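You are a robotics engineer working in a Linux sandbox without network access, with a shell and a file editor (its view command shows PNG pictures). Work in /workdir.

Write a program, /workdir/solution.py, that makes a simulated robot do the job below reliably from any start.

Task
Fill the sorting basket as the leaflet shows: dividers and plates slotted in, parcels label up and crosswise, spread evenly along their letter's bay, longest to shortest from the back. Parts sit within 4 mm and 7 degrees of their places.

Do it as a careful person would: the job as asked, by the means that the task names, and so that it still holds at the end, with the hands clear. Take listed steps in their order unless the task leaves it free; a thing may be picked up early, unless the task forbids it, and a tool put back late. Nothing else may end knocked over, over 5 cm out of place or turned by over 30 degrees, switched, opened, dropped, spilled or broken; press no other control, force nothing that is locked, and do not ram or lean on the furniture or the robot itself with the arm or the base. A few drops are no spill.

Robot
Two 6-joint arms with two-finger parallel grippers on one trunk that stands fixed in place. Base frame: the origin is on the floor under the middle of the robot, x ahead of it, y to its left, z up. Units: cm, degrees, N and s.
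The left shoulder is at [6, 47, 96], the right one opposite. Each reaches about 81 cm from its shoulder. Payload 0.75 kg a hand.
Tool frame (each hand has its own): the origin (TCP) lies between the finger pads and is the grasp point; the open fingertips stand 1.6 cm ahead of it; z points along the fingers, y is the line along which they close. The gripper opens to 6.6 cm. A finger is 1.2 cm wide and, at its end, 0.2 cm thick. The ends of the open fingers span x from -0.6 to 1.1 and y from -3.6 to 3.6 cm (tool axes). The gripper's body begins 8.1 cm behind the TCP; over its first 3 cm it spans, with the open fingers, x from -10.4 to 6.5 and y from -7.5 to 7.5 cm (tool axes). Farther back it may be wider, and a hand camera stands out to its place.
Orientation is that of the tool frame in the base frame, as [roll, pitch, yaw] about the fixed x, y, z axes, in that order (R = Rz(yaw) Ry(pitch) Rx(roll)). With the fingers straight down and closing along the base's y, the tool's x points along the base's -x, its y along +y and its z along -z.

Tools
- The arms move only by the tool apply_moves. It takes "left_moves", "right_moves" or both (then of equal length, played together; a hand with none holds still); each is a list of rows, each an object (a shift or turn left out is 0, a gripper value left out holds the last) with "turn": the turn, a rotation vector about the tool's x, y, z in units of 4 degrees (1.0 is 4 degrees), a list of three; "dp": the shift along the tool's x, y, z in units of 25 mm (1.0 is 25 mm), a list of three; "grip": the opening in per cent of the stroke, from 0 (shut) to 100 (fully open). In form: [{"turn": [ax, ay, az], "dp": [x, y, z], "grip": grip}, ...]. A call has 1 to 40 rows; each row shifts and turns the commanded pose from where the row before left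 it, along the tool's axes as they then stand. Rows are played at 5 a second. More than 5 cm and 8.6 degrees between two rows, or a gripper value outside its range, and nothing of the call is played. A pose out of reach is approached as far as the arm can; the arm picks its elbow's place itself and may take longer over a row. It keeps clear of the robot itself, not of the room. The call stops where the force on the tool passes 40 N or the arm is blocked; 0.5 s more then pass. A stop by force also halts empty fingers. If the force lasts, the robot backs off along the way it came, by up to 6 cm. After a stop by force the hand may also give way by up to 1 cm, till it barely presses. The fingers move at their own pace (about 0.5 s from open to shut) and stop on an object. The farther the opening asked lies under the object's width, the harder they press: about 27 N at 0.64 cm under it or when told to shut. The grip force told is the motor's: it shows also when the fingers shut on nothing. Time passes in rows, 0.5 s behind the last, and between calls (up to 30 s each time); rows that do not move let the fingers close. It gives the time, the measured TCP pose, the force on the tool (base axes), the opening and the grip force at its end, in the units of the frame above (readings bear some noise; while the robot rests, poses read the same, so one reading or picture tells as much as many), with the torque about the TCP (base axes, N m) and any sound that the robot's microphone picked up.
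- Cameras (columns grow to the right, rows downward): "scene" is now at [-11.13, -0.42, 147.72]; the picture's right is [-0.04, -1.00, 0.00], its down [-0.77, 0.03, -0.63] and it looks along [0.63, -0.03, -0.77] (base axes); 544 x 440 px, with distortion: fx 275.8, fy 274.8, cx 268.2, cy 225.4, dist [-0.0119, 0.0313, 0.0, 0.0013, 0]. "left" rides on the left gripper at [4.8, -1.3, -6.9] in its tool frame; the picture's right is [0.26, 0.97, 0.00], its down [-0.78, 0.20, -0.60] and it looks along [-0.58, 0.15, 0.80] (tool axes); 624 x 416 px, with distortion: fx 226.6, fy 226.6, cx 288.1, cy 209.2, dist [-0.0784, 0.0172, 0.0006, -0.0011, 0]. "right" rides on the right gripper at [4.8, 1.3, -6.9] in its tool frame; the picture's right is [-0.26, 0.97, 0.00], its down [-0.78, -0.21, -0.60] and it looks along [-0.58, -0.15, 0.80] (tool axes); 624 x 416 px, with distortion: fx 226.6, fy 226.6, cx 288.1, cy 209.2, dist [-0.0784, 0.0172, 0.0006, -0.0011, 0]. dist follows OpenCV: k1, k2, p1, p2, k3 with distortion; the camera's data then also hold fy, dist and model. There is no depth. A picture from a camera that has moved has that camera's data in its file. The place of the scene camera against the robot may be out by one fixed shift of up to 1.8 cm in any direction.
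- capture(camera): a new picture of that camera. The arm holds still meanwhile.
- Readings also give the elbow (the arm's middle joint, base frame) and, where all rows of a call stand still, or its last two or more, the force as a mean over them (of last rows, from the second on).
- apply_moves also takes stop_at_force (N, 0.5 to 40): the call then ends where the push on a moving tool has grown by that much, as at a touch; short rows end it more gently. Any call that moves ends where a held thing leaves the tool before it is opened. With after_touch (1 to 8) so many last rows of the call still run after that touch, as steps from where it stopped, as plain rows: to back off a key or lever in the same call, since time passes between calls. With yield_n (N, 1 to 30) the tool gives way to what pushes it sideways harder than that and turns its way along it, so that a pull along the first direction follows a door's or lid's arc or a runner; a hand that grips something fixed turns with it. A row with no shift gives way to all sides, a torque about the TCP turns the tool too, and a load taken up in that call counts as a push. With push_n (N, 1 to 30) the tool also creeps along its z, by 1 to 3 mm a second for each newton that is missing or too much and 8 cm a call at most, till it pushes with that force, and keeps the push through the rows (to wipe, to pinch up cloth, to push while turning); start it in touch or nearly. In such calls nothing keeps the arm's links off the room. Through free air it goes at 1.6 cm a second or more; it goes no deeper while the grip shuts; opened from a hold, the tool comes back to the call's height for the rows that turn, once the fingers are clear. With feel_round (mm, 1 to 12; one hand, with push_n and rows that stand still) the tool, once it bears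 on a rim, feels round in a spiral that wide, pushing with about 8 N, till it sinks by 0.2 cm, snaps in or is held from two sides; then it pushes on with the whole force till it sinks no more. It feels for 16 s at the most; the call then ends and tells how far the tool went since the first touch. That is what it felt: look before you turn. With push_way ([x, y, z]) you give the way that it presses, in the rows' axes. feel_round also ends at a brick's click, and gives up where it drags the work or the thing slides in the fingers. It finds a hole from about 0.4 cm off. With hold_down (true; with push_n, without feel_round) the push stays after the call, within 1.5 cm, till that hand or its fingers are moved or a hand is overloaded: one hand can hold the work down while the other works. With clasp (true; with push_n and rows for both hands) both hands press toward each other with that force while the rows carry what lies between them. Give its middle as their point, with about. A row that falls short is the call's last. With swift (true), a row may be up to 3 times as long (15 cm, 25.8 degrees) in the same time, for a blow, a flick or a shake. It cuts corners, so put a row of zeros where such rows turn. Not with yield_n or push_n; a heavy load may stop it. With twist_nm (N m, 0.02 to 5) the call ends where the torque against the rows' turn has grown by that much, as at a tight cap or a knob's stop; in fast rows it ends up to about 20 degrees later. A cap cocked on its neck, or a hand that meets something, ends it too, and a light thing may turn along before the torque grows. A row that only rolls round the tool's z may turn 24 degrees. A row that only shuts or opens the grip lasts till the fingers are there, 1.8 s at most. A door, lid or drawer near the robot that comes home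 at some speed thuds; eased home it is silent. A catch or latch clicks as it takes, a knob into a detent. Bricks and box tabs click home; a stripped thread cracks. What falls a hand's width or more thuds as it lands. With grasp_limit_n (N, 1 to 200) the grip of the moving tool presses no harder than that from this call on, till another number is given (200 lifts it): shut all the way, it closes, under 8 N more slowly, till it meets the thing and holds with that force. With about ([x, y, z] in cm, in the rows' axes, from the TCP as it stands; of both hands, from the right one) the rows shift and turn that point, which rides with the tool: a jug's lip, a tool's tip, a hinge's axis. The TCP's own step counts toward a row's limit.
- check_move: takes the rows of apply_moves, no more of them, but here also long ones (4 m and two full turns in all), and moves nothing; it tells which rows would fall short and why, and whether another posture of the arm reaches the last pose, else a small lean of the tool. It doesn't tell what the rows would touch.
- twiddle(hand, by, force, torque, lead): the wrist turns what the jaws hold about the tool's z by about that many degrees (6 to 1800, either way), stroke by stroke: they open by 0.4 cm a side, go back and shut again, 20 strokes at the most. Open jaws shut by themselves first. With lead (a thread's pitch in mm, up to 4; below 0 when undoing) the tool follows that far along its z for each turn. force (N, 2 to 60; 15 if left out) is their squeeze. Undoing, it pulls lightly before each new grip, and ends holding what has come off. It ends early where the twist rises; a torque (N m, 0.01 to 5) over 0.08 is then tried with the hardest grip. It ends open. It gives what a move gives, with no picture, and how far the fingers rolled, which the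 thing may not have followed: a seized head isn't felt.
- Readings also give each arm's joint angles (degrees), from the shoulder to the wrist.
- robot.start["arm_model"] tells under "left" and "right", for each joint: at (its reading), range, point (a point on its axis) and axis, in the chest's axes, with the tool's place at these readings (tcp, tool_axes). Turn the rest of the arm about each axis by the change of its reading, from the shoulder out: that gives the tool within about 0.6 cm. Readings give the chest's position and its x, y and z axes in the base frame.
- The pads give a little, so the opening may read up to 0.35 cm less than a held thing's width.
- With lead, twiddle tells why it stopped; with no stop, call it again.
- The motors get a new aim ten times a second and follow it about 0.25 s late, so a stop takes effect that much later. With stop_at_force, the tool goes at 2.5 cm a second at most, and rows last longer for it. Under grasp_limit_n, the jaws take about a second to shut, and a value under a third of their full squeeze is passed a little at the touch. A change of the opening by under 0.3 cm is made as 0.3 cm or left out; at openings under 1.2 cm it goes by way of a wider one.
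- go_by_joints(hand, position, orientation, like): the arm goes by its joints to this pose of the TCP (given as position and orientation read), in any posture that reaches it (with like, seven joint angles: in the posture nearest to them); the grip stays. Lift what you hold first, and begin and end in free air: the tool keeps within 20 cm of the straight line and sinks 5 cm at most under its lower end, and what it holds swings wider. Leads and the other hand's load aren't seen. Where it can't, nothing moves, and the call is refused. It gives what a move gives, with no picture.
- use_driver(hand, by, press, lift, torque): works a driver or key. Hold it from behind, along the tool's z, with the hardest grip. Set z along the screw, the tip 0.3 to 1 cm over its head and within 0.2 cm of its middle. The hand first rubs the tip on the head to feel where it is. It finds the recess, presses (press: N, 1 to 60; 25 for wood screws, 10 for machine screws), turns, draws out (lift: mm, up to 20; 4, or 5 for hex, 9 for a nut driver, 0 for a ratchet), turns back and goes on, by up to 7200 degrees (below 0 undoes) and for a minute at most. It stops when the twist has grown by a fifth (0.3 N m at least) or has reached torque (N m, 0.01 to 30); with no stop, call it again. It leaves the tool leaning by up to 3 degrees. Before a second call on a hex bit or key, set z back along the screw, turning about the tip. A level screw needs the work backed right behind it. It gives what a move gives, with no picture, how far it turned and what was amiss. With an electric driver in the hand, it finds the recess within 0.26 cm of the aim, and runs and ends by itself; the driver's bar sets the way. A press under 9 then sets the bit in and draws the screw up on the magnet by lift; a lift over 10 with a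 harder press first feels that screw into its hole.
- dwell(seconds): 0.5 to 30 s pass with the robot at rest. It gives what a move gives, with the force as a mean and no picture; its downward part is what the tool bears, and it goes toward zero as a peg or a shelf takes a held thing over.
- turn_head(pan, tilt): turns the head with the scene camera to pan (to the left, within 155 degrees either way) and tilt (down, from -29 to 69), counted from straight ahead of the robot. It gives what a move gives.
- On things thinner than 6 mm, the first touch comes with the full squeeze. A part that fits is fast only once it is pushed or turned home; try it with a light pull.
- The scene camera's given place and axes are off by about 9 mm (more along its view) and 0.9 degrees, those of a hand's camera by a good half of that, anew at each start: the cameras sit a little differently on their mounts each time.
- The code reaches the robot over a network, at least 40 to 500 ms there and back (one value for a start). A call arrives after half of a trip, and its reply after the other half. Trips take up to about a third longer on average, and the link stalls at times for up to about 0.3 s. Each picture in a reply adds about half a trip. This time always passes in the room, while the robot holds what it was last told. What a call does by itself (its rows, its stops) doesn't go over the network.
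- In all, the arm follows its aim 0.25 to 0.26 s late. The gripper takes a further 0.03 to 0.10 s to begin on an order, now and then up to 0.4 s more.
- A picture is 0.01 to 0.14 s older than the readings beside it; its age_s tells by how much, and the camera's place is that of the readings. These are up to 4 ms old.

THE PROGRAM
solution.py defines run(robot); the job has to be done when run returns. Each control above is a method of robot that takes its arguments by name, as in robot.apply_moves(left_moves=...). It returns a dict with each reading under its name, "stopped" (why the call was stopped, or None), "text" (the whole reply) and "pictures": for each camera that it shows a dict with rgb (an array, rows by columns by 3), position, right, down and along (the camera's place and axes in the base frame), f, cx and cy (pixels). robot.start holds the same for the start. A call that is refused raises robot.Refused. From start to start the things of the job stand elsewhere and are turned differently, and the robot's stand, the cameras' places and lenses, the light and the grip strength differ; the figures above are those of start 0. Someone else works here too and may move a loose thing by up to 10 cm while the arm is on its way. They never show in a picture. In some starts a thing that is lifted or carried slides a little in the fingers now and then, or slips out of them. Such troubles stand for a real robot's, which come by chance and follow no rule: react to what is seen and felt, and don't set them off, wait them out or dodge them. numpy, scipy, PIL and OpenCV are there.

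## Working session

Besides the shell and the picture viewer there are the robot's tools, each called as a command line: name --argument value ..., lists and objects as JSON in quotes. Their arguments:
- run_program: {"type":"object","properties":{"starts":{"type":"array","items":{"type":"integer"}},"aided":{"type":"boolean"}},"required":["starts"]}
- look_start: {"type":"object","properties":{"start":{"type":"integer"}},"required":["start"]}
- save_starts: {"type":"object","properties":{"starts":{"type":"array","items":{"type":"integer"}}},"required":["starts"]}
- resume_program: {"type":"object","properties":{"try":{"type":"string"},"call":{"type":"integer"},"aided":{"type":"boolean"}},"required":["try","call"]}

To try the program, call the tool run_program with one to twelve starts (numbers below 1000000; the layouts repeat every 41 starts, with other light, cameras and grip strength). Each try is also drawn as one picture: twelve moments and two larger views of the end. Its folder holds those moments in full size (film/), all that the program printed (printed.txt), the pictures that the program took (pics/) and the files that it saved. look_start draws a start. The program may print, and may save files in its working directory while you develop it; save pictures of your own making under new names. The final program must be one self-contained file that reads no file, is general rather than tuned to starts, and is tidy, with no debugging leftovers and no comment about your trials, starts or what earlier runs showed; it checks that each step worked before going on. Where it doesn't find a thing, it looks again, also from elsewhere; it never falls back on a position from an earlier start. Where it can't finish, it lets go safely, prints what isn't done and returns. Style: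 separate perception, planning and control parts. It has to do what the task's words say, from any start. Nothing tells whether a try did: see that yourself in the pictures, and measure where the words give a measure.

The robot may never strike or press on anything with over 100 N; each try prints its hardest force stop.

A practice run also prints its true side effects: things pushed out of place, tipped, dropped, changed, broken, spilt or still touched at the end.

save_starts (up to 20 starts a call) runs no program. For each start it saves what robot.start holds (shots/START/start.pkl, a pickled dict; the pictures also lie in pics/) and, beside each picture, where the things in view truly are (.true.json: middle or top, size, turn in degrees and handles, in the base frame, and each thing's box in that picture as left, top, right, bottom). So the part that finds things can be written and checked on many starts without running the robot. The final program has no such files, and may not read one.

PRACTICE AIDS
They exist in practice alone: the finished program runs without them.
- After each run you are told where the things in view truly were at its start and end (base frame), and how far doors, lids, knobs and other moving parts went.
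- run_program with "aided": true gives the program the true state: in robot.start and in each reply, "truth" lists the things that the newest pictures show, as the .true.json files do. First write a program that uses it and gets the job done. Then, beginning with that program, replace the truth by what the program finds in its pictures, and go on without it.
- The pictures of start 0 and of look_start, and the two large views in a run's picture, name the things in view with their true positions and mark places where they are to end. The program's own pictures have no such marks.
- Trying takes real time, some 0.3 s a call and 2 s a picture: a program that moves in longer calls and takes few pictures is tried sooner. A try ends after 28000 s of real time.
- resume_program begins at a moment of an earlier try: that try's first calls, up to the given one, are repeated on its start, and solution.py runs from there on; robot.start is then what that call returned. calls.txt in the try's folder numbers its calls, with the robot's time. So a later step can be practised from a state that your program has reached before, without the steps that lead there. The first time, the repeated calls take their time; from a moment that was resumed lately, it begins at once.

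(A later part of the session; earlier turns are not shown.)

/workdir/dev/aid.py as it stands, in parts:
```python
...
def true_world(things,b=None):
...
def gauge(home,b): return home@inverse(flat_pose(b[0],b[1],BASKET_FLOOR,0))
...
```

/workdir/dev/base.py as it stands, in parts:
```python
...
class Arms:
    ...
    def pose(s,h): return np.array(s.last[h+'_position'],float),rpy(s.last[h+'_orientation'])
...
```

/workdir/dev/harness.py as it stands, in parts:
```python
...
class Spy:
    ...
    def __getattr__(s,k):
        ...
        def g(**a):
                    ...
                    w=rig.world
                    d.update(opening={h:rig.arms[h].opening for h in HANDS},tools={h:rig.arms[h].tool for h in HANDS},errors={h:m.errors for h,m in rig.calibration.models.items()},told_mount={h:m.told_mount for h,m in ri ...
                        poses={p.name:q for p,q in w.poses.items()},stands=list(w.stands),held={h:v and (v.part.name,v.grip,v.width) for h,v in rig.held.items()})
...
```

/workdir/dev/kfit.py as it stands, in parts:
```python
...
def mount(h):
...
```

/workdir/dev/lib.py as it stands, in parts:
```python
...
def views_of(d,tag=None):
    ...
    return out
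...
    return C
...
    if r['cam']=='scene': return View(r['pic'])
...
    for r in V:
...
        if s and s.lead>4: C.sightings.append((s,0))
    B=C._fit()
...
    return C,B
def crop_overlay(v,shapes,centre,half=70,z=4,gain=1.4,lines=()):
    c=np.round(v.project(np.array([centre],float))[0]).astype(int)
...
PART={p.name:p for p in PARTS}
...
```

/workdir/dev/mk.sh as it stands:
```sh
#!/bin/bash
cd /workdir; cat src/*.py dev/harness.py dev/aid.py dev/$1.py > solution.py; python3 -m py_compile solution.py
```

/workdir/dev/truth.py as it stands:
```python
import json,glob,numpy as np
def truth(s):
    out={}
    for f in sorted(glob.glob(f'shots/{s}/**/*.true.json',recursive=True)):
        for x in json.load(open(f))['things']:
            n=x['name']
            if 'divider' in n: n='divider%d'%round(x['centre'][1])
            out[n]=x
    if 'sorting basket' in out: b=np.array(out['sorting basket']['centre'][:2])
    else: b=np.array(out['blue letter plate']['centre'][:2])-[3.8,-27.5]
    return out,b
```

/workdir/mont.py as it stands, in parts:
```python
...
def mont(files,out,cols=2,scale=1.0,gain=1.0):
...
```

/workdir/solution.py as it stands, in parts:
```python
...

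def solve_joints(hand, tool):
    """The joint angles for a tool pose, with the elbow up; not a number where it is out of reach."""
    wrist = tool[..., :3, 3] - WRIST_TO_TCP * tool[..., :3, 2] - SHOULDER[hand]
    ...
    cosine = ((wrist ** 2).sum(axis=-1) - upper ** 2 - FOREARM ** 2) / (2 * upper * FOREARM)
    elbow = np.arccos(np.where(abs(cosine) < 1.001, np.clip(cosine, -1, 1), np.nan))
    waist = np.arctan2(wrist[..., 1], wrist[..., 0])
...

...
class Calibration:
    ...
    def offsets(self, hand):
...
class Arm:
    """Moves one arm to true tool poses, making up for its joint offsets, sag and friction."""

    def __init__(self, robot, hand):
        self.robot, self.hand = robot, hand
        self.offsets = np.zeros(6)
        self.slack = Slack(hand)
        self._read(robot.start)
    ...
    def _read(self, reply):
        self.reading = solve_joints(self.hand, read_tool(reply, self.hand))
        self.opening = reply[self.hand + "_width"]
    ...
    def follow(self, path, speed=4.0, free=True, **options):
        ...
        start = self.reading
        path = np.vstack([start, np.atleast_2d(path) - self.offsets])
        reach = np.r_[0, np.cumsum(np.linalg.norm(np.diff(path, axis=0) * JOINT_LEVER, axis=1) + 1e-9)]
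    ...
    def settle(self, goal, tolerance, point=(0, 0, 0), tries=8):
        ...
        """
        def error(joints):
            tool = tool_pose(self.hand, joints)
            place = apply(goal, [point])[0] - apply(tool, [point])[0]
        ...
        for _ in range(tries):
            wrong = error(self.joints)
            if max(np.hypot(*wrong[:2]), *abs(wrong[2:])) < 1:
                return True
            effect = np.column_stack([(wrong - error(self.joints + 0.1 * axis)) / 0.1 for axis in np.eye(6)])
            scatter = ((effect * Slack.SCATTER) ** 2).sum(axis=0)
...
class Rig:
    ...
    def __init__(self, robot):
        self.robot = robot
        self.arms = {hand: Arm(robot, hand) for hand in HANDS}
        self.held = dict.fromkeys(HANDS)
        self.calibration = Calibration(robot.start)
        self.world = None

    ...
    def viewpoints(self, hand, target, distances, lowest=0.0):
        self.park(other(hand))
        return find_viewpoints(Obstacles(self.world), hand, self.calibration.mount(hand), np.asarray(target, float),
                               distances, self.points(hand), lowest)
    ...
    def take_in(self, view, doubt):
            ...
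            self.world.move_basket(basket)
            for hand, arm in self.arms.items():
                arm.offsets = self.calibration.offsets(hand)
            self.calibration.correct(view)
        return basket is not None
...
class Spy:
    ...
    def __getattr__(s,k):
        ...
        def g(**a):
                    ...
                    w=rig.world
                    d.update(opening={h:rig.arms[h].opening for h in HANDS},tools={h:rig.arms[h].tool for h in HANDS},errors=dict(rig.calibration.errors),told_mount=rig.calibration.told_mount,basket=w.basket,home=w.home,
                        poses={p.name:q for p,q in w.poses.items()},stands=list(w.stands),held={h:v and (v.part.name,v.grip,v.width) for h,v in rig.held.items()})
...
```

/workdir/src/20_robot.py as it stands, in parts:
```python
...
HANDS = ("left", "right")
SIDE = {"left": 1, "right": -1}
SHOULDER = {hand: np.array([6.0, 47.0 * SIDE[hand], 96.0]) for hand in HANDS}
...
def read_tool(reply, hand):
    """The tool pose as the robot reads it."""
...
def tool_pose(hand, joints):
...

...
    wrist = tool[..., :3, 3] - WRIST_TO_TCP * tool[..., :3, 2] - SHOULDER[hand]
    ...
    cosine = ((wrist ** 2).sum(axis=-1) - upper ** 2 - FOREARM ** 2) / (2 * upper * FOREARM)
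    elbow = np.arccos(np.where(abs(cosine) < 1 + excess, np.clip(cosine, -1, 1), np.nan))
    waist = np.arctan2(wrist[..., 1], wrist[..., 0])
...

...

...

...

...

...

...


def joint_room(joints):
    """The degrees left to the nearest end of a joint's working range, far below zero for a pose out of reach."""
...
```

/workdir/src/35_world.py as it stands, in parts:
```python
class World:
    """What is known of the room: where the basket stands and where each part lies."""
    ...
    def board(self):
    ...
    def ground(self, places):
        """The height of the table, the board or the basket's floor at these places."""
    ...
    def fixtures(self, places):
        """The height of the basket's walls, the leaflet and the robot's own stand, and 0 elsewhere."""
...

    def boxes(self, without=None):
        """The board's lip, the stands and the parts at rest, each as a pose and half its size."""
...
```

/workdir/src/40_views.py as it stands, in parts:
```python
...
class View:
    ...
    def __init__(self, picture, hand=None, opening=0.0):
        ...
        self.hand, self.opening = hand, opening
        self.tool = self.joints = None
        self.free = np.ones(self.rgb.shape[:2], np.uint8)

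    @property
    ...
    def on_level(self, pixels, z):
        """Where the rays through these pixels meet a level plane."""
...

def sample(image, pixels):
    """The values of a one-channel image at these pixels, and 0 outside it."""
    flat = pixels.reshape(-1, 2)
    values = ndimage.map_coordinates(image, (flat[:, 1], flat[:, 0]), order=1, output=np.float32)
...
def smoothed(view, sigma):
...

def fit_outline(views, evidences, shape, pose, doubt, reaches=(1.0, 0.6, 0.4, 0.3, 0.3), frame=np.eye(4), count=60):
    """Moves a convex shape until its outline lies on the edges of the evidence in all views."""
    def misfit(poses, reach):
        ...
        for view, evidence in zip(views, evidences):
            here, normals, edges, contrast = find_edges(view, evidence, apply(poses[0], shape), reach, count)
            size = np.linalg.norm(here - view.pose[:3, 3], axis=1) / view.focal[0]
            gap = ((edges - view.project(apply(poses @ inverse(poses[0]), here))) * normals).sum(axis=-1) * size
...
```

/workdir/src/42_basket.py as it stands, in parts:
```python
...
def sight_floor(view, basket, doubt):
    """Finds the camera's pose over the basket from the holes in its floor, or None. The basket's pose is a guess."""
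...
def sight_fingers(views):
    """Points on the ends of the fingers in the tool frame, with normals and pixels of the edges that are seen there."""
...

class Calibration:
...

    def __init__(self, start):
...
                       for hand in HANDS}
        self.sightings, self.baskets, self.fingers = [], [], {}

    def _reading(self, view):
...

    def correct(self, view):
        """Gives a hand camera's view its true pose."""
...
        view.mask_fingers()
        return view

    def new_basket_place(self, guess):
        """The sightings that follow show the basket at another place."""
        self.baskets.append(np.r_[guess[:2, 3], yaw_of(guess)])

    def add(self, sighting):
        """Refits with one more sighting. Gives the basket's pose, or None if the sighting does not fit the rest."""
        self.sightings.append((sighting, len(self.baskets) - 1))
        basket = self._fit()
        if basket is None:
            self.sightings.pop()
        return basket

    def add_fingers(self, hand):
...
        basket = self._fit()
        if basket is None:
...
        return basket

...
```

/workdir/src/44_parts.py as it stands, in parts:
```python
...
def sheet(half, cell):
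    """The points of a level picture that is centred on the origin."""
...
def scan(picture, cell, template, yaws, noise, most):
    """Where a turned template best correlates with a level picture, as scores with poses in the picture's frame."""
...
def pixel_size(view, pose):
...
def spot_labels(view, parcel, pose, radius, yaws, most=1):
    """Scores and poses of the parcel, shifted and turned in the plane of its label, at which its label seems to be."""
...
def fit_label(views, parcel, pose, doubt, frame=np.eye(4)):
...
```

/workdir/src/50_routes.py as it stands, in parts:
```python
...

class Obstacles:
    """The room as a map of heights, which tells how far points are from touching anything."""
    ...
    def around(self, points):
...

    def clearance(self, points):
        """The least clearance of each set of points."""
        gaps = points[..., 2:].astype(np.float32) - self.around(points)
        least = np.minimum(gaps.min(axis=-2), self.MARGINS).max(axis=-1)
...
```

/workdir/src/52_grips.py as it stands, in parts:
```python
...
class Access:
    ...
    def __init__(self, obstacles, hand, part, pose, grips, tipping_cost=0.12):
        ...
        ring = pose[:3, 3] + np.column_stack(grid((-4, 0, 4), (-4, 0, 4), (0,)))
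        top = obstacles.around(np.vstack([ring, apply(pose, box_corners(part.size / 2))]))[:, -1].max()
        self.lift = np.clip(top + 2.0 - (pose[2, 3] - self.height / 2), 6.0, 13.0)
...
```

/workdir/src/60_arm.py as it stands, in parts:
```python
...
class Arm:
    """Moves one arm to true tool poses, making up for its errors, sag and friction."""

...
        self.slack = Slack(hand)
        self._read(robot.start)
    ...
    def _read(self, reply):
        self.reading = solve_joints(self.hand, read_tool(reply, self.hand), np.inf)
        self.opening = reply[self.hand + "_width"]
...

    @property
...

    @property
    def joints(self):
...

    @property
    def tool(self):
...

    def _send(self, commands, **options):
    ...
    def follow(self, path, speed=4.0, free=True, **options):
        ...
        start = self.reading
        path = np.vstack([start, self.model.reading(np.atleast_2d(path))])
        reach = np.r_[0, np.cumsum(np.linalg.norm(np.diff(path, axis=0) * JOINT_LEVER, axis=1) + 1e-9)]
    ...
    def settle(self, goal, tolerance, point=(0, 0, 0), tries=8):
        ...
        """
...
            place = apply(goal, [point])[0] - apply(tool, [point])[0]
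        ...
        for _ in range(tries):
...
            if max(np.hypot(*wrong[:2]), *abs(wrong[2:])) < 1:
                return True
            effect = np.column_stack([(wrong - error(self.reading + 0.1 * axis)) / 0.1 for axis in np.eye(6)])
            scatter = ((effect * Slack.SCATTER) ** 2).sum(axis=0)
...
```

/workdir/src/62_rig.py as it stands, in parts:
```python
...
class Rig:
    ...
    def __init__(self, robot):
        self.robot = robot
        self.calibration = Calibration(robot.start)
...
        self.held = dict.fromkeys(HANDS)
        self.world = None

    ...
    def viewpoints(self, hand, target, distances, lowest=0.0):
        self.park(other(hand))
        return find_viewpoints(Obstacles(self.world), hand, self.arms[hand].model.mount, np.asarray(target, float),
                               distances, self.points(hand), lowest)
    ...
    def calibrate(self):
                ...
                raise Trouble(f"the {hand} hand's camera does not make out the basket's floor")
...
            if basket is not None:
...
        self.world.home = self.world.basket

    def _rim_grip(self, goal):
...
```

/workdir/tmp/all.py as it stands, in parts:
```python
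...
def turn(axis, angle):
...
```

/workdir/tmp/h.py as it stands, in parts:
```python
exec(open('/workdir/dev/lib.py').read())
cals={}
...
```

```bash
cd /workdir
python3 - <<'E'
s=open('src/20_robot.py').read()
s=s.replace('''def solve_joints(hand, tool):
    """The joint angles for a tool pose, with the elbow up; not a number where it is out of reach."""''','''def solve_joints(hand, tool, excess=0.001):
    """The joint angles for a tool pose, with the elbow up; not a number where it is out of reach by the excess."""''').replace('abs(cosine) < 1.001','abs(cosine) < 1 + excess')
s=s.replace('''def joint_room(joints):''','''class ArmModel:
    """How an arm truly stands for what it reads, given the errors of its joints, base, gripper and camera mount."""

    DOUBT = np.array([[2.0] * 6, [0.3] * 5 + [0.01], [0.15] * 3 + [0.5] * 3, [0.5, 0.5, 1.0] + [0.5] * 3])

    def __init__(self, hand, told_mount, errors=np.zeros((4, 6))):
        self.hand, self.told_mount, self.errors = hand, told_mount, errors
        self.base = shift(*SHOULDER[hand]) @ from_vector(errors[1]) @ shift(*-SHOULDER[hand])
        self.gripper, self.mount = from_vector(errors[2]), told_mount @ from_vector(errors[3])

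    def tool(self, reading):
        return self.base @ tool_pose(self.hand, reading + self.errors[0]) @ self.gripper

    def joints(self, reading):
        """The joint angles at which a faultless arm has its tool where this one has."""
        return reading + wrap(solve_joints(self.hand, self.tool(reading), np.inf) - reading)

    def reading(self, joints):
        tool = inverse(self.base) @ tool_pose(self.hand, joints) @ inverse(self.gripper)
        return joints + wrap(solve_joints(self.hand, tool, np.inf) - self.errors[0] - joints)


def joint_room(joints):''')
open('src/20_robot.py','w').write(s)

s=open('src/42_basket.py').read()
s=s[:s.index('class Calibration')]+'''class Calibration:
    """The models of both arms, fitted to sightings of the basket's floor and of their own fingers."""

    def __init__(self, start):
        self.models = {hand: ArmModel(hand, inverse(read_tool(start, hand)) @ View(start["pictures"][hand]).pose)
                       for hand in HANDS}
        self.sightings, self.baskets, self.fingers = [], [], {}

    def _reading(self, view):
        return solve_joints(view.hand, view.told_pose @ inverse(self.models[view.hand].told_mount), np.inf)

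    def correct(self, view):
        """Gives a hand camera's view its true pose."""
        model, reading = self.models[view.hand], self._reading(view)
        view.joints, view.tool = model.joints(reading), model.tool(reading)
        view.pose = view.tool @ model.mount
        view.mask_fingers()
        return view

    def new_basket_place(self, guess):
        """The sightings that follow show the basket at another place."""
        self.baskets.append(np.r_[guess[:2, 3], yaw_of(guess)])

    def add(self, sighting):
        """Refits with one more sighting. Gives the basket's pose, or None if the sighting does not fit the rest."""
        self.sightings.append((sighting, len(self.baskets) - 1))
        basket = self._fit()
        if basket is None:
            self.sightings.pop()
        return basket

    def add_fingers(self, hand):
        """Refits with the fingers as the pictures of the floor show them. Gives the basket's pose, or None."""
        self.fingers[hand] = sight_fingers([self.correct(s.view) for s, _ in self.sightings if s.view.hand == hand])
        basket = self._fit()
        if basket is None:
            del self.fingers[hand]
        return basket

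    def _finger_misfit(self, model):
        view, points, normals, edges = self.fingers[model.hand]
        gaps = ((edges - view.project(apply(view.pose @ inverse(model.mount), points))) * normals).sum(axis=1) / 1.5
        return gaps / np.sqrt(1 + abs(gaps))

    def _floor_misfit(self, hand):
        """A function that tells how badly a model of this arm and the basket's poses explain its sightings."""
        mine = [(s, place) for s, place in self.sightings if s.view.hand == hand]
        if not mine:
            return lambda model, baskets: []
        sightings, places = zip(*mine)
        readings = np.array([self._reading(s.view) for s in sightings])
        middles = shift(*np.array([s.middle for s in sightings]).T)
        seen = inverse(np.array([s.camera for s in sightings])) @ middles
        tilt_doubt = np.array([[0.1 + 30 / s.holes] for s in sightings])

        def misfit(model, baskets):
            off = inverse(baskets[list(places)] @ middles) @ model.tool(readings) @ model.mount @ seen
            return np.hstack([off[:, :3, 3] / 0.06, np.degrees(off[:, [2, 0, 1], [1, 2, 0]]) / tilt_doubt]).ravel()

        return misfit

    def _fit(self):
        start = np.concatenate([(self.models[hand].errors / ArmModel.DOUBT).ravel() for hand in HANDS] + self.baskets)
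        floor_misfit = {hand: self._floor_misfit(hand) for hand in HANDS}

        def unpack(values):
            errors, places = values[:48].reshape(2, 4, 6) * ArmModel.DOUBT, values[48:].reshape(-1, 3)
            return ({hand: ArmModel(hand, self.models[hand].told_mount, mine) for hand, mine in zip(HANDS, errors)},
                    flat_pose(places[:, 0], places[:, 1], BASKET_FLOOR, places[:, 2]))

        def misfit(values):
            models, baskets = unpack(values)
            return np.concatenate([values[:48], (values[48:] - start[48:]) / 20]
                                  + [floor_misfit[hand](models[hand], baskets) for hand in HANDS]
                                  + [self._finger_misfit(models[hand]) for hand in self.fingers])

        result = least_squares(misfit, start, method="lm", ftol=1e-4)
        if abs(result.fun).max() > 5:
            return None
        self.models, baskets = unpack(result.x)
        self.baskets = list(result.x[48:].reshape(-1, 3))
        return baskets[-1]


'''
open('src/42_basket.py','w').write(s)

s=open('src/60_arm.py').read()
s=s.replace('making up for its joint offsets, sag and friction','making up for its errors, sag and friction')
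s=s.replace('''    def __init__(self, robot, hand):
        self.robot, self.hand = robot, hand
        self.offsets = np.zeros(6)
''','''    def __init__(self, robot, hand, calibration):
        self.robot, self.hand, self.calibration = robot, hand, calibration
''')
s=s.replace('solve_joints(self.hand, read_tool(reply, self.hand))','solve_joints(self.hand, read_tool(reply, self.hand), np.inf)')
s=s.replace('''    @property
    def joints(self):
        return self.reading + self.offsets

    @property
    def tool(self):
        return tool_pose(self.hand, self.joints)
''','''    @property
    def model(self):
        return self.calibration.models[self.hand]

    @property
    def joints(self):
        return self.model.joints(self.reading)

    @property
    def tool(self):
        return self.model.tool(self.reading)
''')
s=s.replace('np.atleast_2d(path) - self.offsets','self.model.reading(np.atleast_2d(path))')
s=s.replace('''        def error(joints):
            tool = tool_pose(self.hand, joints)''','''        def error(reading):
            tool = self.model.tool(reading)''').replace('wrong = error(self.joints)','wrong = error(self.reading)').replace('error(self.joints + 0.1 * axis)','error(self.reading + 0.1 * axis)')
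open('src/60_arm.py','w').write(s)

s=open('src/62_rig.py').read()
s=s.replace('''        self.arms = {hand: Arm(robot, hand) for hand in HANDS}
        self.held = dict.fromkeys(HANDS)
        self.calibration = Calibration(robot.start)
''','''        self.calibration = Calibration(robot.start)
        self.arms = {hand: Arm(robot, hand, self.calibration) for hand in HANDS}
        self.held = dict.fromkeys(HANDS)
''').replace('self.calibration.mount(hand)','self.arms[hand].model.mount')
s=s.replace('''            for hand, arm in self.arms.items():
                arm.offsets = self.calibration.offsets(hand)
''','')
s=s.replace('''        self.world.home = self.world.basket
''','''        for hand in 2 * HANDS:
            basket = self.calibration.add_fingers(hand)
            if basket is not None:
                self.world.basket = basket
        self.world.home = self.world.basket
''')
open('src/62_rig.py','w').write(s)

s=open('dev/harness.py').read()
s=s.replace("errors=dict(rig.calibration.errors),told_mount=rig.calibration.told_mount","errors={h:m.errors for h,m in rig.calibration.models.items()},told_mount={h:m.told_mount for h,m in rig.calibration.models.items()}")
open('dev/harness.py','w').write(s)
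s=open('dev/lib.py').read()
a=s.index('def view_of');b=s.index('def crop_overlay')
s=s[:a]+'''def cal_of(r):
    C=Calibration.__new__(Calibration);C.sightings=[];C.baskets=[];C.fingers={}
    C.models={h:ArmModel(h,r['told_mount'][h],e if e.ndim==2 else np.array([e[:6],0*e[:6],0*e[:6],e[6:]])) for h,e in r['errors'].items()}
    return C
def view_of(r,C=None):
    if r['cam']=='scene': return View(r['pic'])
    return (C or cal_of(r)).correct(View(r['pic'],r['cam'],r['opening'][r['cam']]))
def recal(d):
    """new-style calibration for an old run"""
    A=views_of(d);V=[r for r in A if r['tag']=='cal' and r['cam']!='scene'];last=A[len(V)+1];C=cal_of(last);C.new_basket_place(last['home'])
    for r in V:
        s=sight_floor(view_of(r,C),last['home'],1.5)
        if s and s.lead>4: C.sightings.append((s,0))
    B=C._fit()
    for h in 2*HANDS: B=C.add_fingers(h)
    return C,B
'''+s[b:]
open('dev/lib.py','w').write(s)
E
cat > tmp/k.py <<'E'
exec(open('/workdir/dev/lib.py').read())
for d in ['runs/014_start0','runs/014_start12']:
    t=time.time();C,B=recal(d);print(time.time()-t,B[:2,3],yaw_of(B));m=C.models['right'];print(m.errors)
    q=np.array([10,20,27,50,13,168.]);print(m.reading(q)-q,m.joints(m.reading(q))-q)
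E
python3 tmp/k.py
```

```text
1.1888573169708252 [57.26  0.41] -0.666747605466594
[[-1.52  0.14  0.42  2.28 -1.41 -0.64]
 [ 0.   -0.09  0.07  0.08 -0.28 -0.  ]
 [-0.09  0.12  0.02  0.14  0.07 -0.04]
 [-0.14  0.04  0.82  0.03 -0.3   0.05]]
[ 1.77 -0.15 -0.1  -3.55  1.3   1.74] [ 0. -0.  0.  0.  0. -0.]
1.209707260131836 [41.08 -8.84] 0.027574969703572726
[[-1.45  0.04  0.46  4.28 -0.54 -1.31]
 [ 0.01 -0.22  0.05 -0.05 -0.57 -0.  ]
 [ 0.06  0.12  0.08  0.02  0.35 -0.08]
 [ 0.44 -0.24  0.75  0.28 -0.06 -0.52]]
[ 1.67 -0.04  0.48 -4.2   0.43  1.25] [-0. -0.  0.  0. -0. -0.]
```

```bash
cd /workdir && python3 - <<'E'
s=open('src/35_world.py').read().rstrip('\n')+'''


class Relief:
    """The room as a map of heights."""

    CELL, CORNER, CELLS = 0.25, np.array([5.0, -72.0]), np.array([400, 576])

    def __init__(self, world, without=None, sink_ground=0.0):
        places = self.CORNER + self.CELL * (np.moveaxis(np.indices(self.CELLS), 0, -1) + 0.5)
        self.heights = np.maximum(world.ground(places) - sink_ground, world.fixtures(places)).astype(np.float32)
        for pose, half in world.boxes(without):
            corners = apply(pose, box_corners(half))
            cells = (corners[:, 1::-1] - self.CORNER[::-1]) / self.CELL - 0.5
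            top = cv2.fillConvexPoly(np.zeros_like(self.heights), cv2.convexHull(np.round(8 * cells).astype(np.int32)),
                                     float(corners[:, 2].max()), shift=3)
            self.heights = np.maximum(self.heights, top)

    def at(self, points):
        cells = np.clip(((points[..., :2] - self.CORNER) / self.CELL).astype(int), 0, self.CELLS - 1)
        return self.heights[cells[..., 0], cells[..., 1]]


'''
open('src/35_world.py','w').write(s)
s=open('src/50_routes.py').read()
a=s.index('class Obstacles');b=s.index('    def clearance')
s=s[:a]+'''class Obstacles(Relief):
    """Tells how far points are from touching anything. It knows the greatest height within each of its margins."""

    MARGINS = np.array([0.0, 0.25, 0.5, 0.75, 1.0, 1.5, 2.25, 3.0], np.float32)
    GROUND_GRACE = 0.4  # the hand may come this much nearer to the ground than to other things

    def __init__(self, world, without=None):
        super().__init__(world, without, self.GROUND_GRACE)
        self.heights = np.stack([self._widened(margin) for margin in self.MARGINS], axis=-1)
        self.airborne = []  # functions that give the distance of points from something in the air

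    def _widened(self, margin):
        steps = np.arange(-margin, margin + 0.01, self.CELL)
        return cv2.dilate(self.heights, (np.hypot(*np.meshgrid(steps, steps)) < margin + 0.05).astype(np.uint8))

'''+s[b:].replace('self.around(','self.at(')
open('src/50_routes.py','w').write(s)
s=open('src/52_grips.py').read().replace('obstacles.around(','obstacles.at(');open('src/52_grips.py','w').write(s)
s=open('src/40_views.py').read()
s=s.replace('''        self.tool = self.joints = None
''','''        self.tool = self.joints = None
        self.board_tint = None  # how the board looks to this camera
''')
s=s.replace('''

def sample(image''','''
    def down_to(self, level, relief):
        """This view without the pixels whose rays meet something known before they come down to a level."""
        height, width = self.free.shape
        ends = self.on_level(np.column_stack(grid(np.arange(1, height, 3), np.arange(1, width, 3))[::-1]), level)
        shares = np.arange(0.05, 13, 0.35)[:, None, None] / max(self.pose[2, 3] - level, 1.0)
        rays = ends + shares.clip(0, 1) * (self.pose[:3, 3] - ends)
        clear = (relief.at(rays) < rays[..., 2]).all(axis=0).reshape((height + 1) // 3, -1).astype(np.uint8)
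        view = copy.copy(self)
        view.free = self.free & cv2.resize(clear, (width, height), interpolation=cv2.INTER_NEAREST)
        return view


def sample(image''',1)
open('src/40_views.py','w').write(s)
s=open('src/44_parts.py').read().rstrip('\n')+'''


@functools.lru_cache(maxsize=30)
def tints(view):
    """How green, how warm and how bright each pixel is. The first two do not change with shade."""
    red, green, blue = cv2.split(np.log(smoothed(view, 0.9) + 4))
    return np.dstack([green - (red + blue) / 2, red - blue, (red + green + blue) / 3])


def board_tint(views, world):
    """The tint of the bare board beside the basket."""
    x, y = grid(np.arange(-16, 17), np.r_[-42:-23, 24:43])
    values = []
    for view in views:
        pixels = view.project(apply(world.board, np.column_stack([x, y, np.zeros(len(x))])))
        columns, rows = np.round(pixels[sample(view.free, pixels) > 0.99]).astype(int).T
        values.append(tints(view)[rows, columns])
    values = np.vstack(values)
    tint = np.median(values, axis=0)
    for _ in range(3):
        tint = np.median(values[(abs(values - tint) < [0.025, 0.06, 1.0]).all(axis=1)], axis=0)
    return tint


def ramp(values, zero, one):
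    return np.clip((values - zero) / (one - zero), 0, 1)


def likeness(view, part):
    """About 1 where a pixel has the part's colour, and 0 elsewhere."""
    green, warm, bright = cv2.split(tints(view) - view.board_tint)
    if part.kind == "plate":
        colour = {"A": ramp(warm, -0.13, -0.37), "B": ramp(green - 0.4 * warm.clip(0), 0.06, 0.22),
                  "C": ramp(warm, 0.6, 0.95) * ramp(green, 0.0, 0.15)}[part.letter]
        return cv2.morphologyEx(colour, cv2.MORPH_CLOSE, np.ones((7, 7)))
    grey = ramp(warm, 0.36, 0.2) * ramp(warm, -0.35, -0.2) * ramp(green, -0.22, -0.12)
    if part.kind == "divider":
        return grey * np.maximum(ramp(green, -0.005, -0.028), ramp(bright, 0.3, 0.55))
    return grey * np.maximum(ramp(green, -0.005, -0.028), 0.8 * ramp(bright, -0.35, -0.6))


def spot_shapes(views, part, lie, centre, radius, world, most):
    """Poses near a centre at which something of the part's colour has its footprint, for one way in which it may lie."""
    cell, extent = 0.3, abs(lie[:3, :3]) @ part.size
    places = apply(shift(*centre[:2]), sheet([radius + extent[:2].max() / 2 + 1] * 2, cell))
    places[..., 2] = world.ground(places)
    levels = places + np.multiply.outer([0.35 * extent[2], extent[2] - 0.1], [[[0, 0, 1]]])
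    filled, looks = 0.0, 0.0
    for view in views:
        pixels = view.project(levels)
        weight = sample(view.free, pixels).min(axis=0) * (25 / np.linalg.norm(places - view.pose[:3, 3], axis=-1)) ** 4
        filled, looks = filled + weight * sample(likeness(view, part), pixels).min(axis=0), looks + weight
    footprint = (abs(sheet(extent[:2] / 2 + 1.2, cell)[..., :2]) < extent[:2] / 2 + 0.05).all(axis=-1)
    picture, template = (cv2.GaussianBlur(np.float32(each), (0, 0), 1.0) for each in (filled / (looks + 0.05), footprint))
    spots = scan(picture, cell, template, np.arange(0, 180, min(12, 60 / extent[0])), 0.06, most)
    poses = [shift(*centre[:2]) @ pose for score, pose in spots if score > 0.45]
    return [shift(z=world.ground(pose[:3, 3]) + extent[2] / 2) @ pose @ lie for pose in poses]


ON_LEVEL = (0.6, 0.6, 0.03, 0.3, 0.3, 10.0)  # the doubt about a part that rests on a known level


def fit_shape(views, part, pose, relief, doubt=ON_LEVEL):
    """Moves a part at rest until its outline matches the views in which most of it shows."""
    foot = pose[2, 3] - abs(pose[2, :3]) @ part.size / 2
    level = foot + min(1.7, 0.7 * (pose[2, 3] - foot))
    outline = apply(pose, box_edges(-part.size / 2, part.size / 2, 1.0))
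    shows = [sample(view.free, view.project(outline)).mean() / pixel_size(view, pose) for view in views]
    views = [views[k].down_to(level, relief) for k in np.argsort(shows)[::-1][:3] if shows[k] >= 0.5 * max(shows)]
    return fit_outline(views, [likeness(view, part) for view in views], shape_of(part), pose, doubt,
                       reaches=(0.9, 0.6, 0.45, 0.45, 0.45), count=120 if part.kind == "divider" else 60)


def find_labelled(views, parcels, centre, radius, world):
    """The poses of those parcels whose labels show near a centre."""
    options = []
    for parcel, view in itertools.product(parcels, views):
        level = shift(*centre[:2], BOARD_TOP + parcel.size[2] / 2)
        for score, pose in spot_labels(view, parcel, level, radius, range(0, 360, 15), most=3):
            if score > 0.72:
                ray = pose[:3, 3] - view.pose[:3, 3]
                pose = shift(*(ray / ray[2] * (world.ground(pose[:3, 3]) - BOARD_TOP))) @ pose
                fits = [fit_label([view], parcel, pose @ turn("z", yaw), ON_LEVEL) for yaw in (0, 180)]
                options += [(fit.score - 0.1 * (1 - fit.seen) - 0.3 * pixel_size(view, pose), parcel, fit.pose)
                            for fit in fits if fit.score > 0.86 and fit.seen > 0.6]
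    found = {}
    for _, parcel, pose in sorted(options, key=lambda option: -option[0]):
        if parcel not in found and all(np.linalg.norm((pose - taken)[:2, 3]) > 2.0 for taken in found.values()):
            found[parcel] = pose
    return found


def find_by_shape(views, parts, centre, radius, world):
    """Looks for these parts by their outlines and enters those that it finds in the world, the surest first."""
    parts = list(parts)
    while parts:
        relief = Relief(world)
        bare = [view.down_to(BASKET_FLOOR + 0.6, relief) for view in views]
        options = []
        for part in parts:
            lies = [turn("x", 180), turn("x", 90), turn("y", 90)] if part.kind == "parcel" else [np.eye(4), turn("x", 90)]
            for rank, lie in enumerate(lies):
                for pose in spot_shapes(bare, part, lie, centre, radius, world, most=3):
                    fit = fit_shape(views, part, pose, relief)
                    DEBUG(part, rank, fit)
                    if fit.score > 0.55 and fit.seen > 0.4 and world.is_free(fit.pose[:3, 3]):
                        options.append((fit.score + 0.2 * fit.seen - 0.1 * min(rank, 1), part, fit.pose))
        if not options:
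            return
        _, part, world.poses[part] = max(options, key=lambda option: option[0])
        parts.remove(part)


'''
open('src/44_parts.py','w').write(s)
s=open('src/35_world.py').read()
s=s.replace('''    def boxes(self''','''    def is_free(self, point):
        return all(box_distance(apply(inverse(pose), [point]), -part.size / 2, part.size / 2) > 0.5
                   for part, pose in self.poses.items())

    def boxes(self''')
open('src/35_world.py','w').write(s)
E
cat > tmp/l.py <<'E'
exec(open('/workdir/dev/lib.py').read())
seen=set()
def DEBUG(part,rank,fit):
    q=min(tw,key=lambda q:np.linalg.norm((tw[q]-fit.pose)[:2,3]));e=np.linalg.norm((tw[q]-fit.pose)[:2,3])
    k=(part.name,rank,q.name,e<1)
    if fit.score>.45 and k not in seen and VERB: seen.add(k);print('     ',part.name,rank,'on',q.name,'%.1f score %.2f seen %.2f'%(e,fit.score,fit.seen))
VERB=len(sys.argv)>2
for s in map(int,sys.argv[1].split(',')):
    d='runs/014_start%d'%s;C,B=recal(d);T,b=truth(s);G=gauge(B,b);seen=set()
    tw={p:G@q for p,q in true_world(T.values(),b).poses.items()};w=World(B)
    V=[view_of(r,C) for r in views_of(d,'survey')];t0=time.time()
    for h in HANDS:
        vs=[v for v in V if v.hand==h];tint=board_tint(vs,w)
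        for v in vs: v.board_tint=tint
        c=(w.board@shift(0,34*SIDE[h]))[:3,3]
        w.poses.update(find_labelled(vs,[p for p in PARCELS if p not in w.poses],c,26,w))
    t1=time.time()
    for kind in ('plate','divider','parcel'):
        for h in HANDS[::-1]:
            find_by_shape([v for v in V if v.hand==h],[p for p in PARTS if p not in w.poses and p.kind==kind],(w.board@shift(0,34*SIDE[h]))[:3,3],26,w)
    print(s,'%.0f %.0f s'%(t1-t0,time.time()-t1))
    for p in PARTS:
        if p not in w.poses: print('  MISSING',p.name);continue
        q=tw[p] if p.kind!='divider' else min((tw[x] for x in DIVIDERS),key=lambda q:np.linalg.norm((q-w.poses[p])[:3,3]))
        print('  %s %s %.0f%s;'%(p.name[:7],(q-w.poses[p])[:2,3],wrap(yaw_of(q)-yaw_of(w.poses[p]),360 if p.kind=='parcel' and q[2,2]>0 else 180),'' if abs(q[2,2]-w.poses[p][2,2])<.3 else ' LIE'),end='')
    print()
E
python3 tmp/l.py 9 v
```

```text
      plate A 0 on plate A 0.1 score 0.50 seen 1.00
      plate B 0 on plate B 0.2 score 0.57 seen 1.00
      plate C 0 on plate C 0.1 score 0.80 seen 0.97
      left divider 0 on left divider 0.1 score 0.66 seen 0.53
      left divider 0 on right divider 0.1 score 0.74 seen 0.64
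      right divider 0 on left divider 0.1 score 0.66 seen 0.53
      right divider 0 on right divider 0.1 score 0.74 seen 0.64
      flat parcel 0 on stubby parcel 22.2 score 0.79 seen 0.37
      flat parcel 1 on thick parcel 21.1 score 0.63 seen 0.47
      flat parcel 1 on stubby parcel 9.2 score 0.66 seen 0.25
      long parcel 0 on long parcel 0.1 score 0.57 seen 0.97
      square parcel 0 on square parcel 0.1 score 0.73 seen 0.88
9 14 21 s
  left di [0.06 0.06] -0;  right d [-0.01 -0.07] -0;  MISSING plate A
  plate B [-0.22  0.01] -1;  plate C [-0.08  0.04] -1;  thick p [ 0.09 -0.09] 2;  flat pa [-27.98 -74.81] -8 LIE;  tiny pa [ 0.03 -0.05] -1;  roll pa [ 0.04 -0.05] -0;  long pa [0.05 0.02] -0;  short p [ 0.04 -0.02] -1;  slim pa [-0.   -0.07] 0;  wide pa [0.05 0.  ] 2;  square  [ 0.09 -0.04] 1;  stubby  [ 0.04 -0.07] -1;
```

```bash
cd /workdir && cat > tmp/m.py <<'E'
exec(open('/workdir/dev/lib.py').read())
s=9;d='runs/014_start%d'%s;C,B=recal(d);T,b=truth(s);G=gauge(B,b)
tw={p:G@q for p,q in true_world(T.values(),b).poses.items()};w=World(B)
vs=[view_of(r,C) for r in views_of(d,'survey') if r['cam']=='right'];tint=board_tint(vs,w)
for v in vs: v.board_tint=tint
w.poses=dict(tw);ims=[]
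for n in ('plate A','plate B','flat parcel'):
    p=PART[n];rel=Relief(w,p)
    for v in (vs[1],vs[2],vs[3]):
        P=tw[p];sh=apply(P,shape_of(p));ims.append(crop_overlay(v,[],P[:3,3],half=50,z=3))
        u=v.down_to(BOARD_TOP+(1.7 if p.kind=='plate' else .66),rel);e=likeness(u,p);u2=copy.copy(u);u2.rgb=np.dstack([e*255,e*255,np.where(u.free>0,e*255,160)]).astype(np.uint8)
        im=crop_overlay(u2,[(sh,(0,255,0))],P[:3,3],half=50,z=3,gain=1);cc=np.round(v.project(P[None,:3,3])[0])
        here,nm,ed,con=find_edges(u,e,sh,.45,60)
        for x,c in zip(ed,con): cv2.circle(im,tuple(np.round((x-cc+50)*3).astype(int)),2,(0,0,255) if c>0 else (0,255,255),-1)
        ims.append(im)
mont(ims,'tmp/m.png',6,1)
E
python3 tmp/m.py
```

```text
(no output)
```

View /workdir/tmp/m.png

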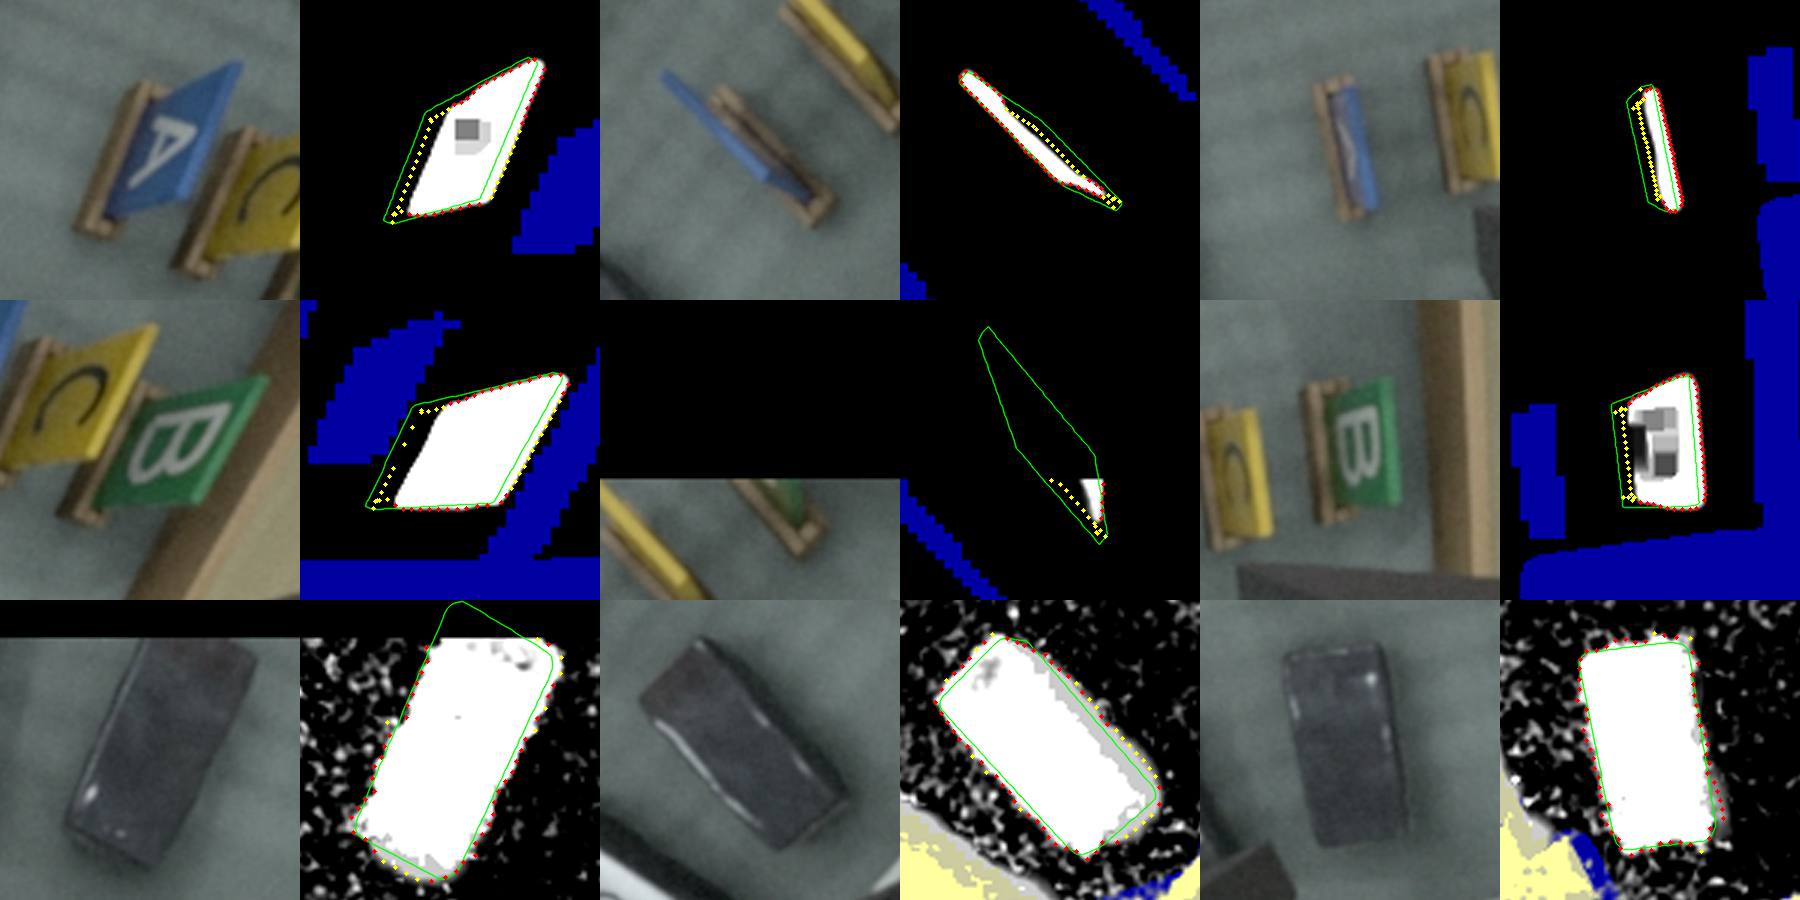

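```bash
cd /workdir && python3 - <<'E'
s=open('src/44_parts.py').read()
s=s.replace('''    if part.kind == "divider":
        return grey * np.maximum(ramp(green, -0.005, -0.028), ramp(bright, 0.3, 0.55))
    return grey * np.maximum(ramp(green, -0.005, -0.028), 0.8 * ramp(bright, -0.35, -0.6))''','''    not_board = ramp(green - 0.15 * warm.clip(0), -0.006, -0.032)
    return grey * (np.maximum(not_board, ramp(bright, 0.3, 0.55)) if part.kind == "divider" else not_board)''')
s=s.replace('''    level = foot + min(1.7, 0.7 * (pose[2, 3] - foot))
''','''    slotted = part.kind != "parcel" and abs(pose[2, 2]) > 0.7
    level = foot + (1.8 if slotted else 0.7)
''').replace('''count=120 if part.kind == "divider" else 60)''','''count=120 if part.kind == "divider" else 60,
                       lowest=level if slotted else 0.0)''')
s=s.replace("    spots = scan(picture, cell, template,","    MAPS.append(picture)\n    spots = scan(picture, cell, template,")
open('src/44_parts.py','w').write(s)
s=open('src/40_views.py').read()
s=s.replace('''frame=np.eye(4), count=60):
    """Moves a convex shape until its outline lies on the edges of the evidence in all views."""''','''frame=np.eye(4), count=60,
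                lowest=0.0):
    """Moves a convex shape until its outline, from the lowest level up, lies on the evidence's edges in all views."""''')
s=s.replace('''            here, normals, edges, contrast = find_edges(view, evidence, apply(poses[0], shape), reach, count)
''','''            found = find_edges(view, evidence, apply(poses[0], shape), reach, count)
            here, normals, edges, contrast = (each[found[0][:, 2] > lowest] for each in found)
''')
open('src/40_views.py','w').write(s)
E
sed -i 's/^seen=set()/seen=set();MAPS=[]/' tmp/l.py; echo "mont([np.dstack([m*255]*3).astype(np.uint8) for m in MAPS[:1]+MAPS[12:14]+MAPS[18:30]],'tmp/m.png',5,1.3)" >> tmp/l.py; python3 tmp/l.py 9 v
```

```text
      plate A 0 on plate A 0.1 score 0.72 seen 0.60
      plate B 0 on plate B 0.2 score 0.86 seen 0.62
      plate C 0 on plate C 0.1 score 0.88 seen 0.57
      left divider 0 on left divider 0.1 score 0.60 seen 0.32
      left divider 0 on right divider 0.2 score 0.89 seen 0.36
      right divider 0 on left divider 0.1 score 0.60 seen 0.32
      right divider 0 on right divider 0.2 score 0.89 seen 0.36
      flat parcel 0 on stubby parcel 22.3 score 0.80 seen 0.37
      flat parcel 1 on thick parcel 21.1 score 0.76 seen 0.37
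      flat parcel 1 on stubby parcel 9.2 score 0.77 seen 0.22
      long parcel 0 on long parcel 0.1 score 0.66 seen 0.97
      square parcel 0 on square parcel 0.1 score 0.63 seen 0.88
9 15 23 s
  MISSING left divider
  MISSING right divider
  plate A [-0.08  0.05] -0;  plate B [-0.21  0.01] -1;  plate C [-0.1   0.04] -1;  thick p [ 0.09 -0.09] 2;  MISSING flat parcel
  tiny pa [ 0.03 -0.05] -1;  roll pa [ 0.04 -0.05] -0;  long pa [ 0.04 -0.05] -0;  short p [ 0.04 -0.02] -1;  slim pa [-0.   -0.07] 0;  wide pa [0.05 0.  ] 2;  square  [ 0.08 -0.03] 1;  stubby  [ 0.04 -0.07] -1;
```

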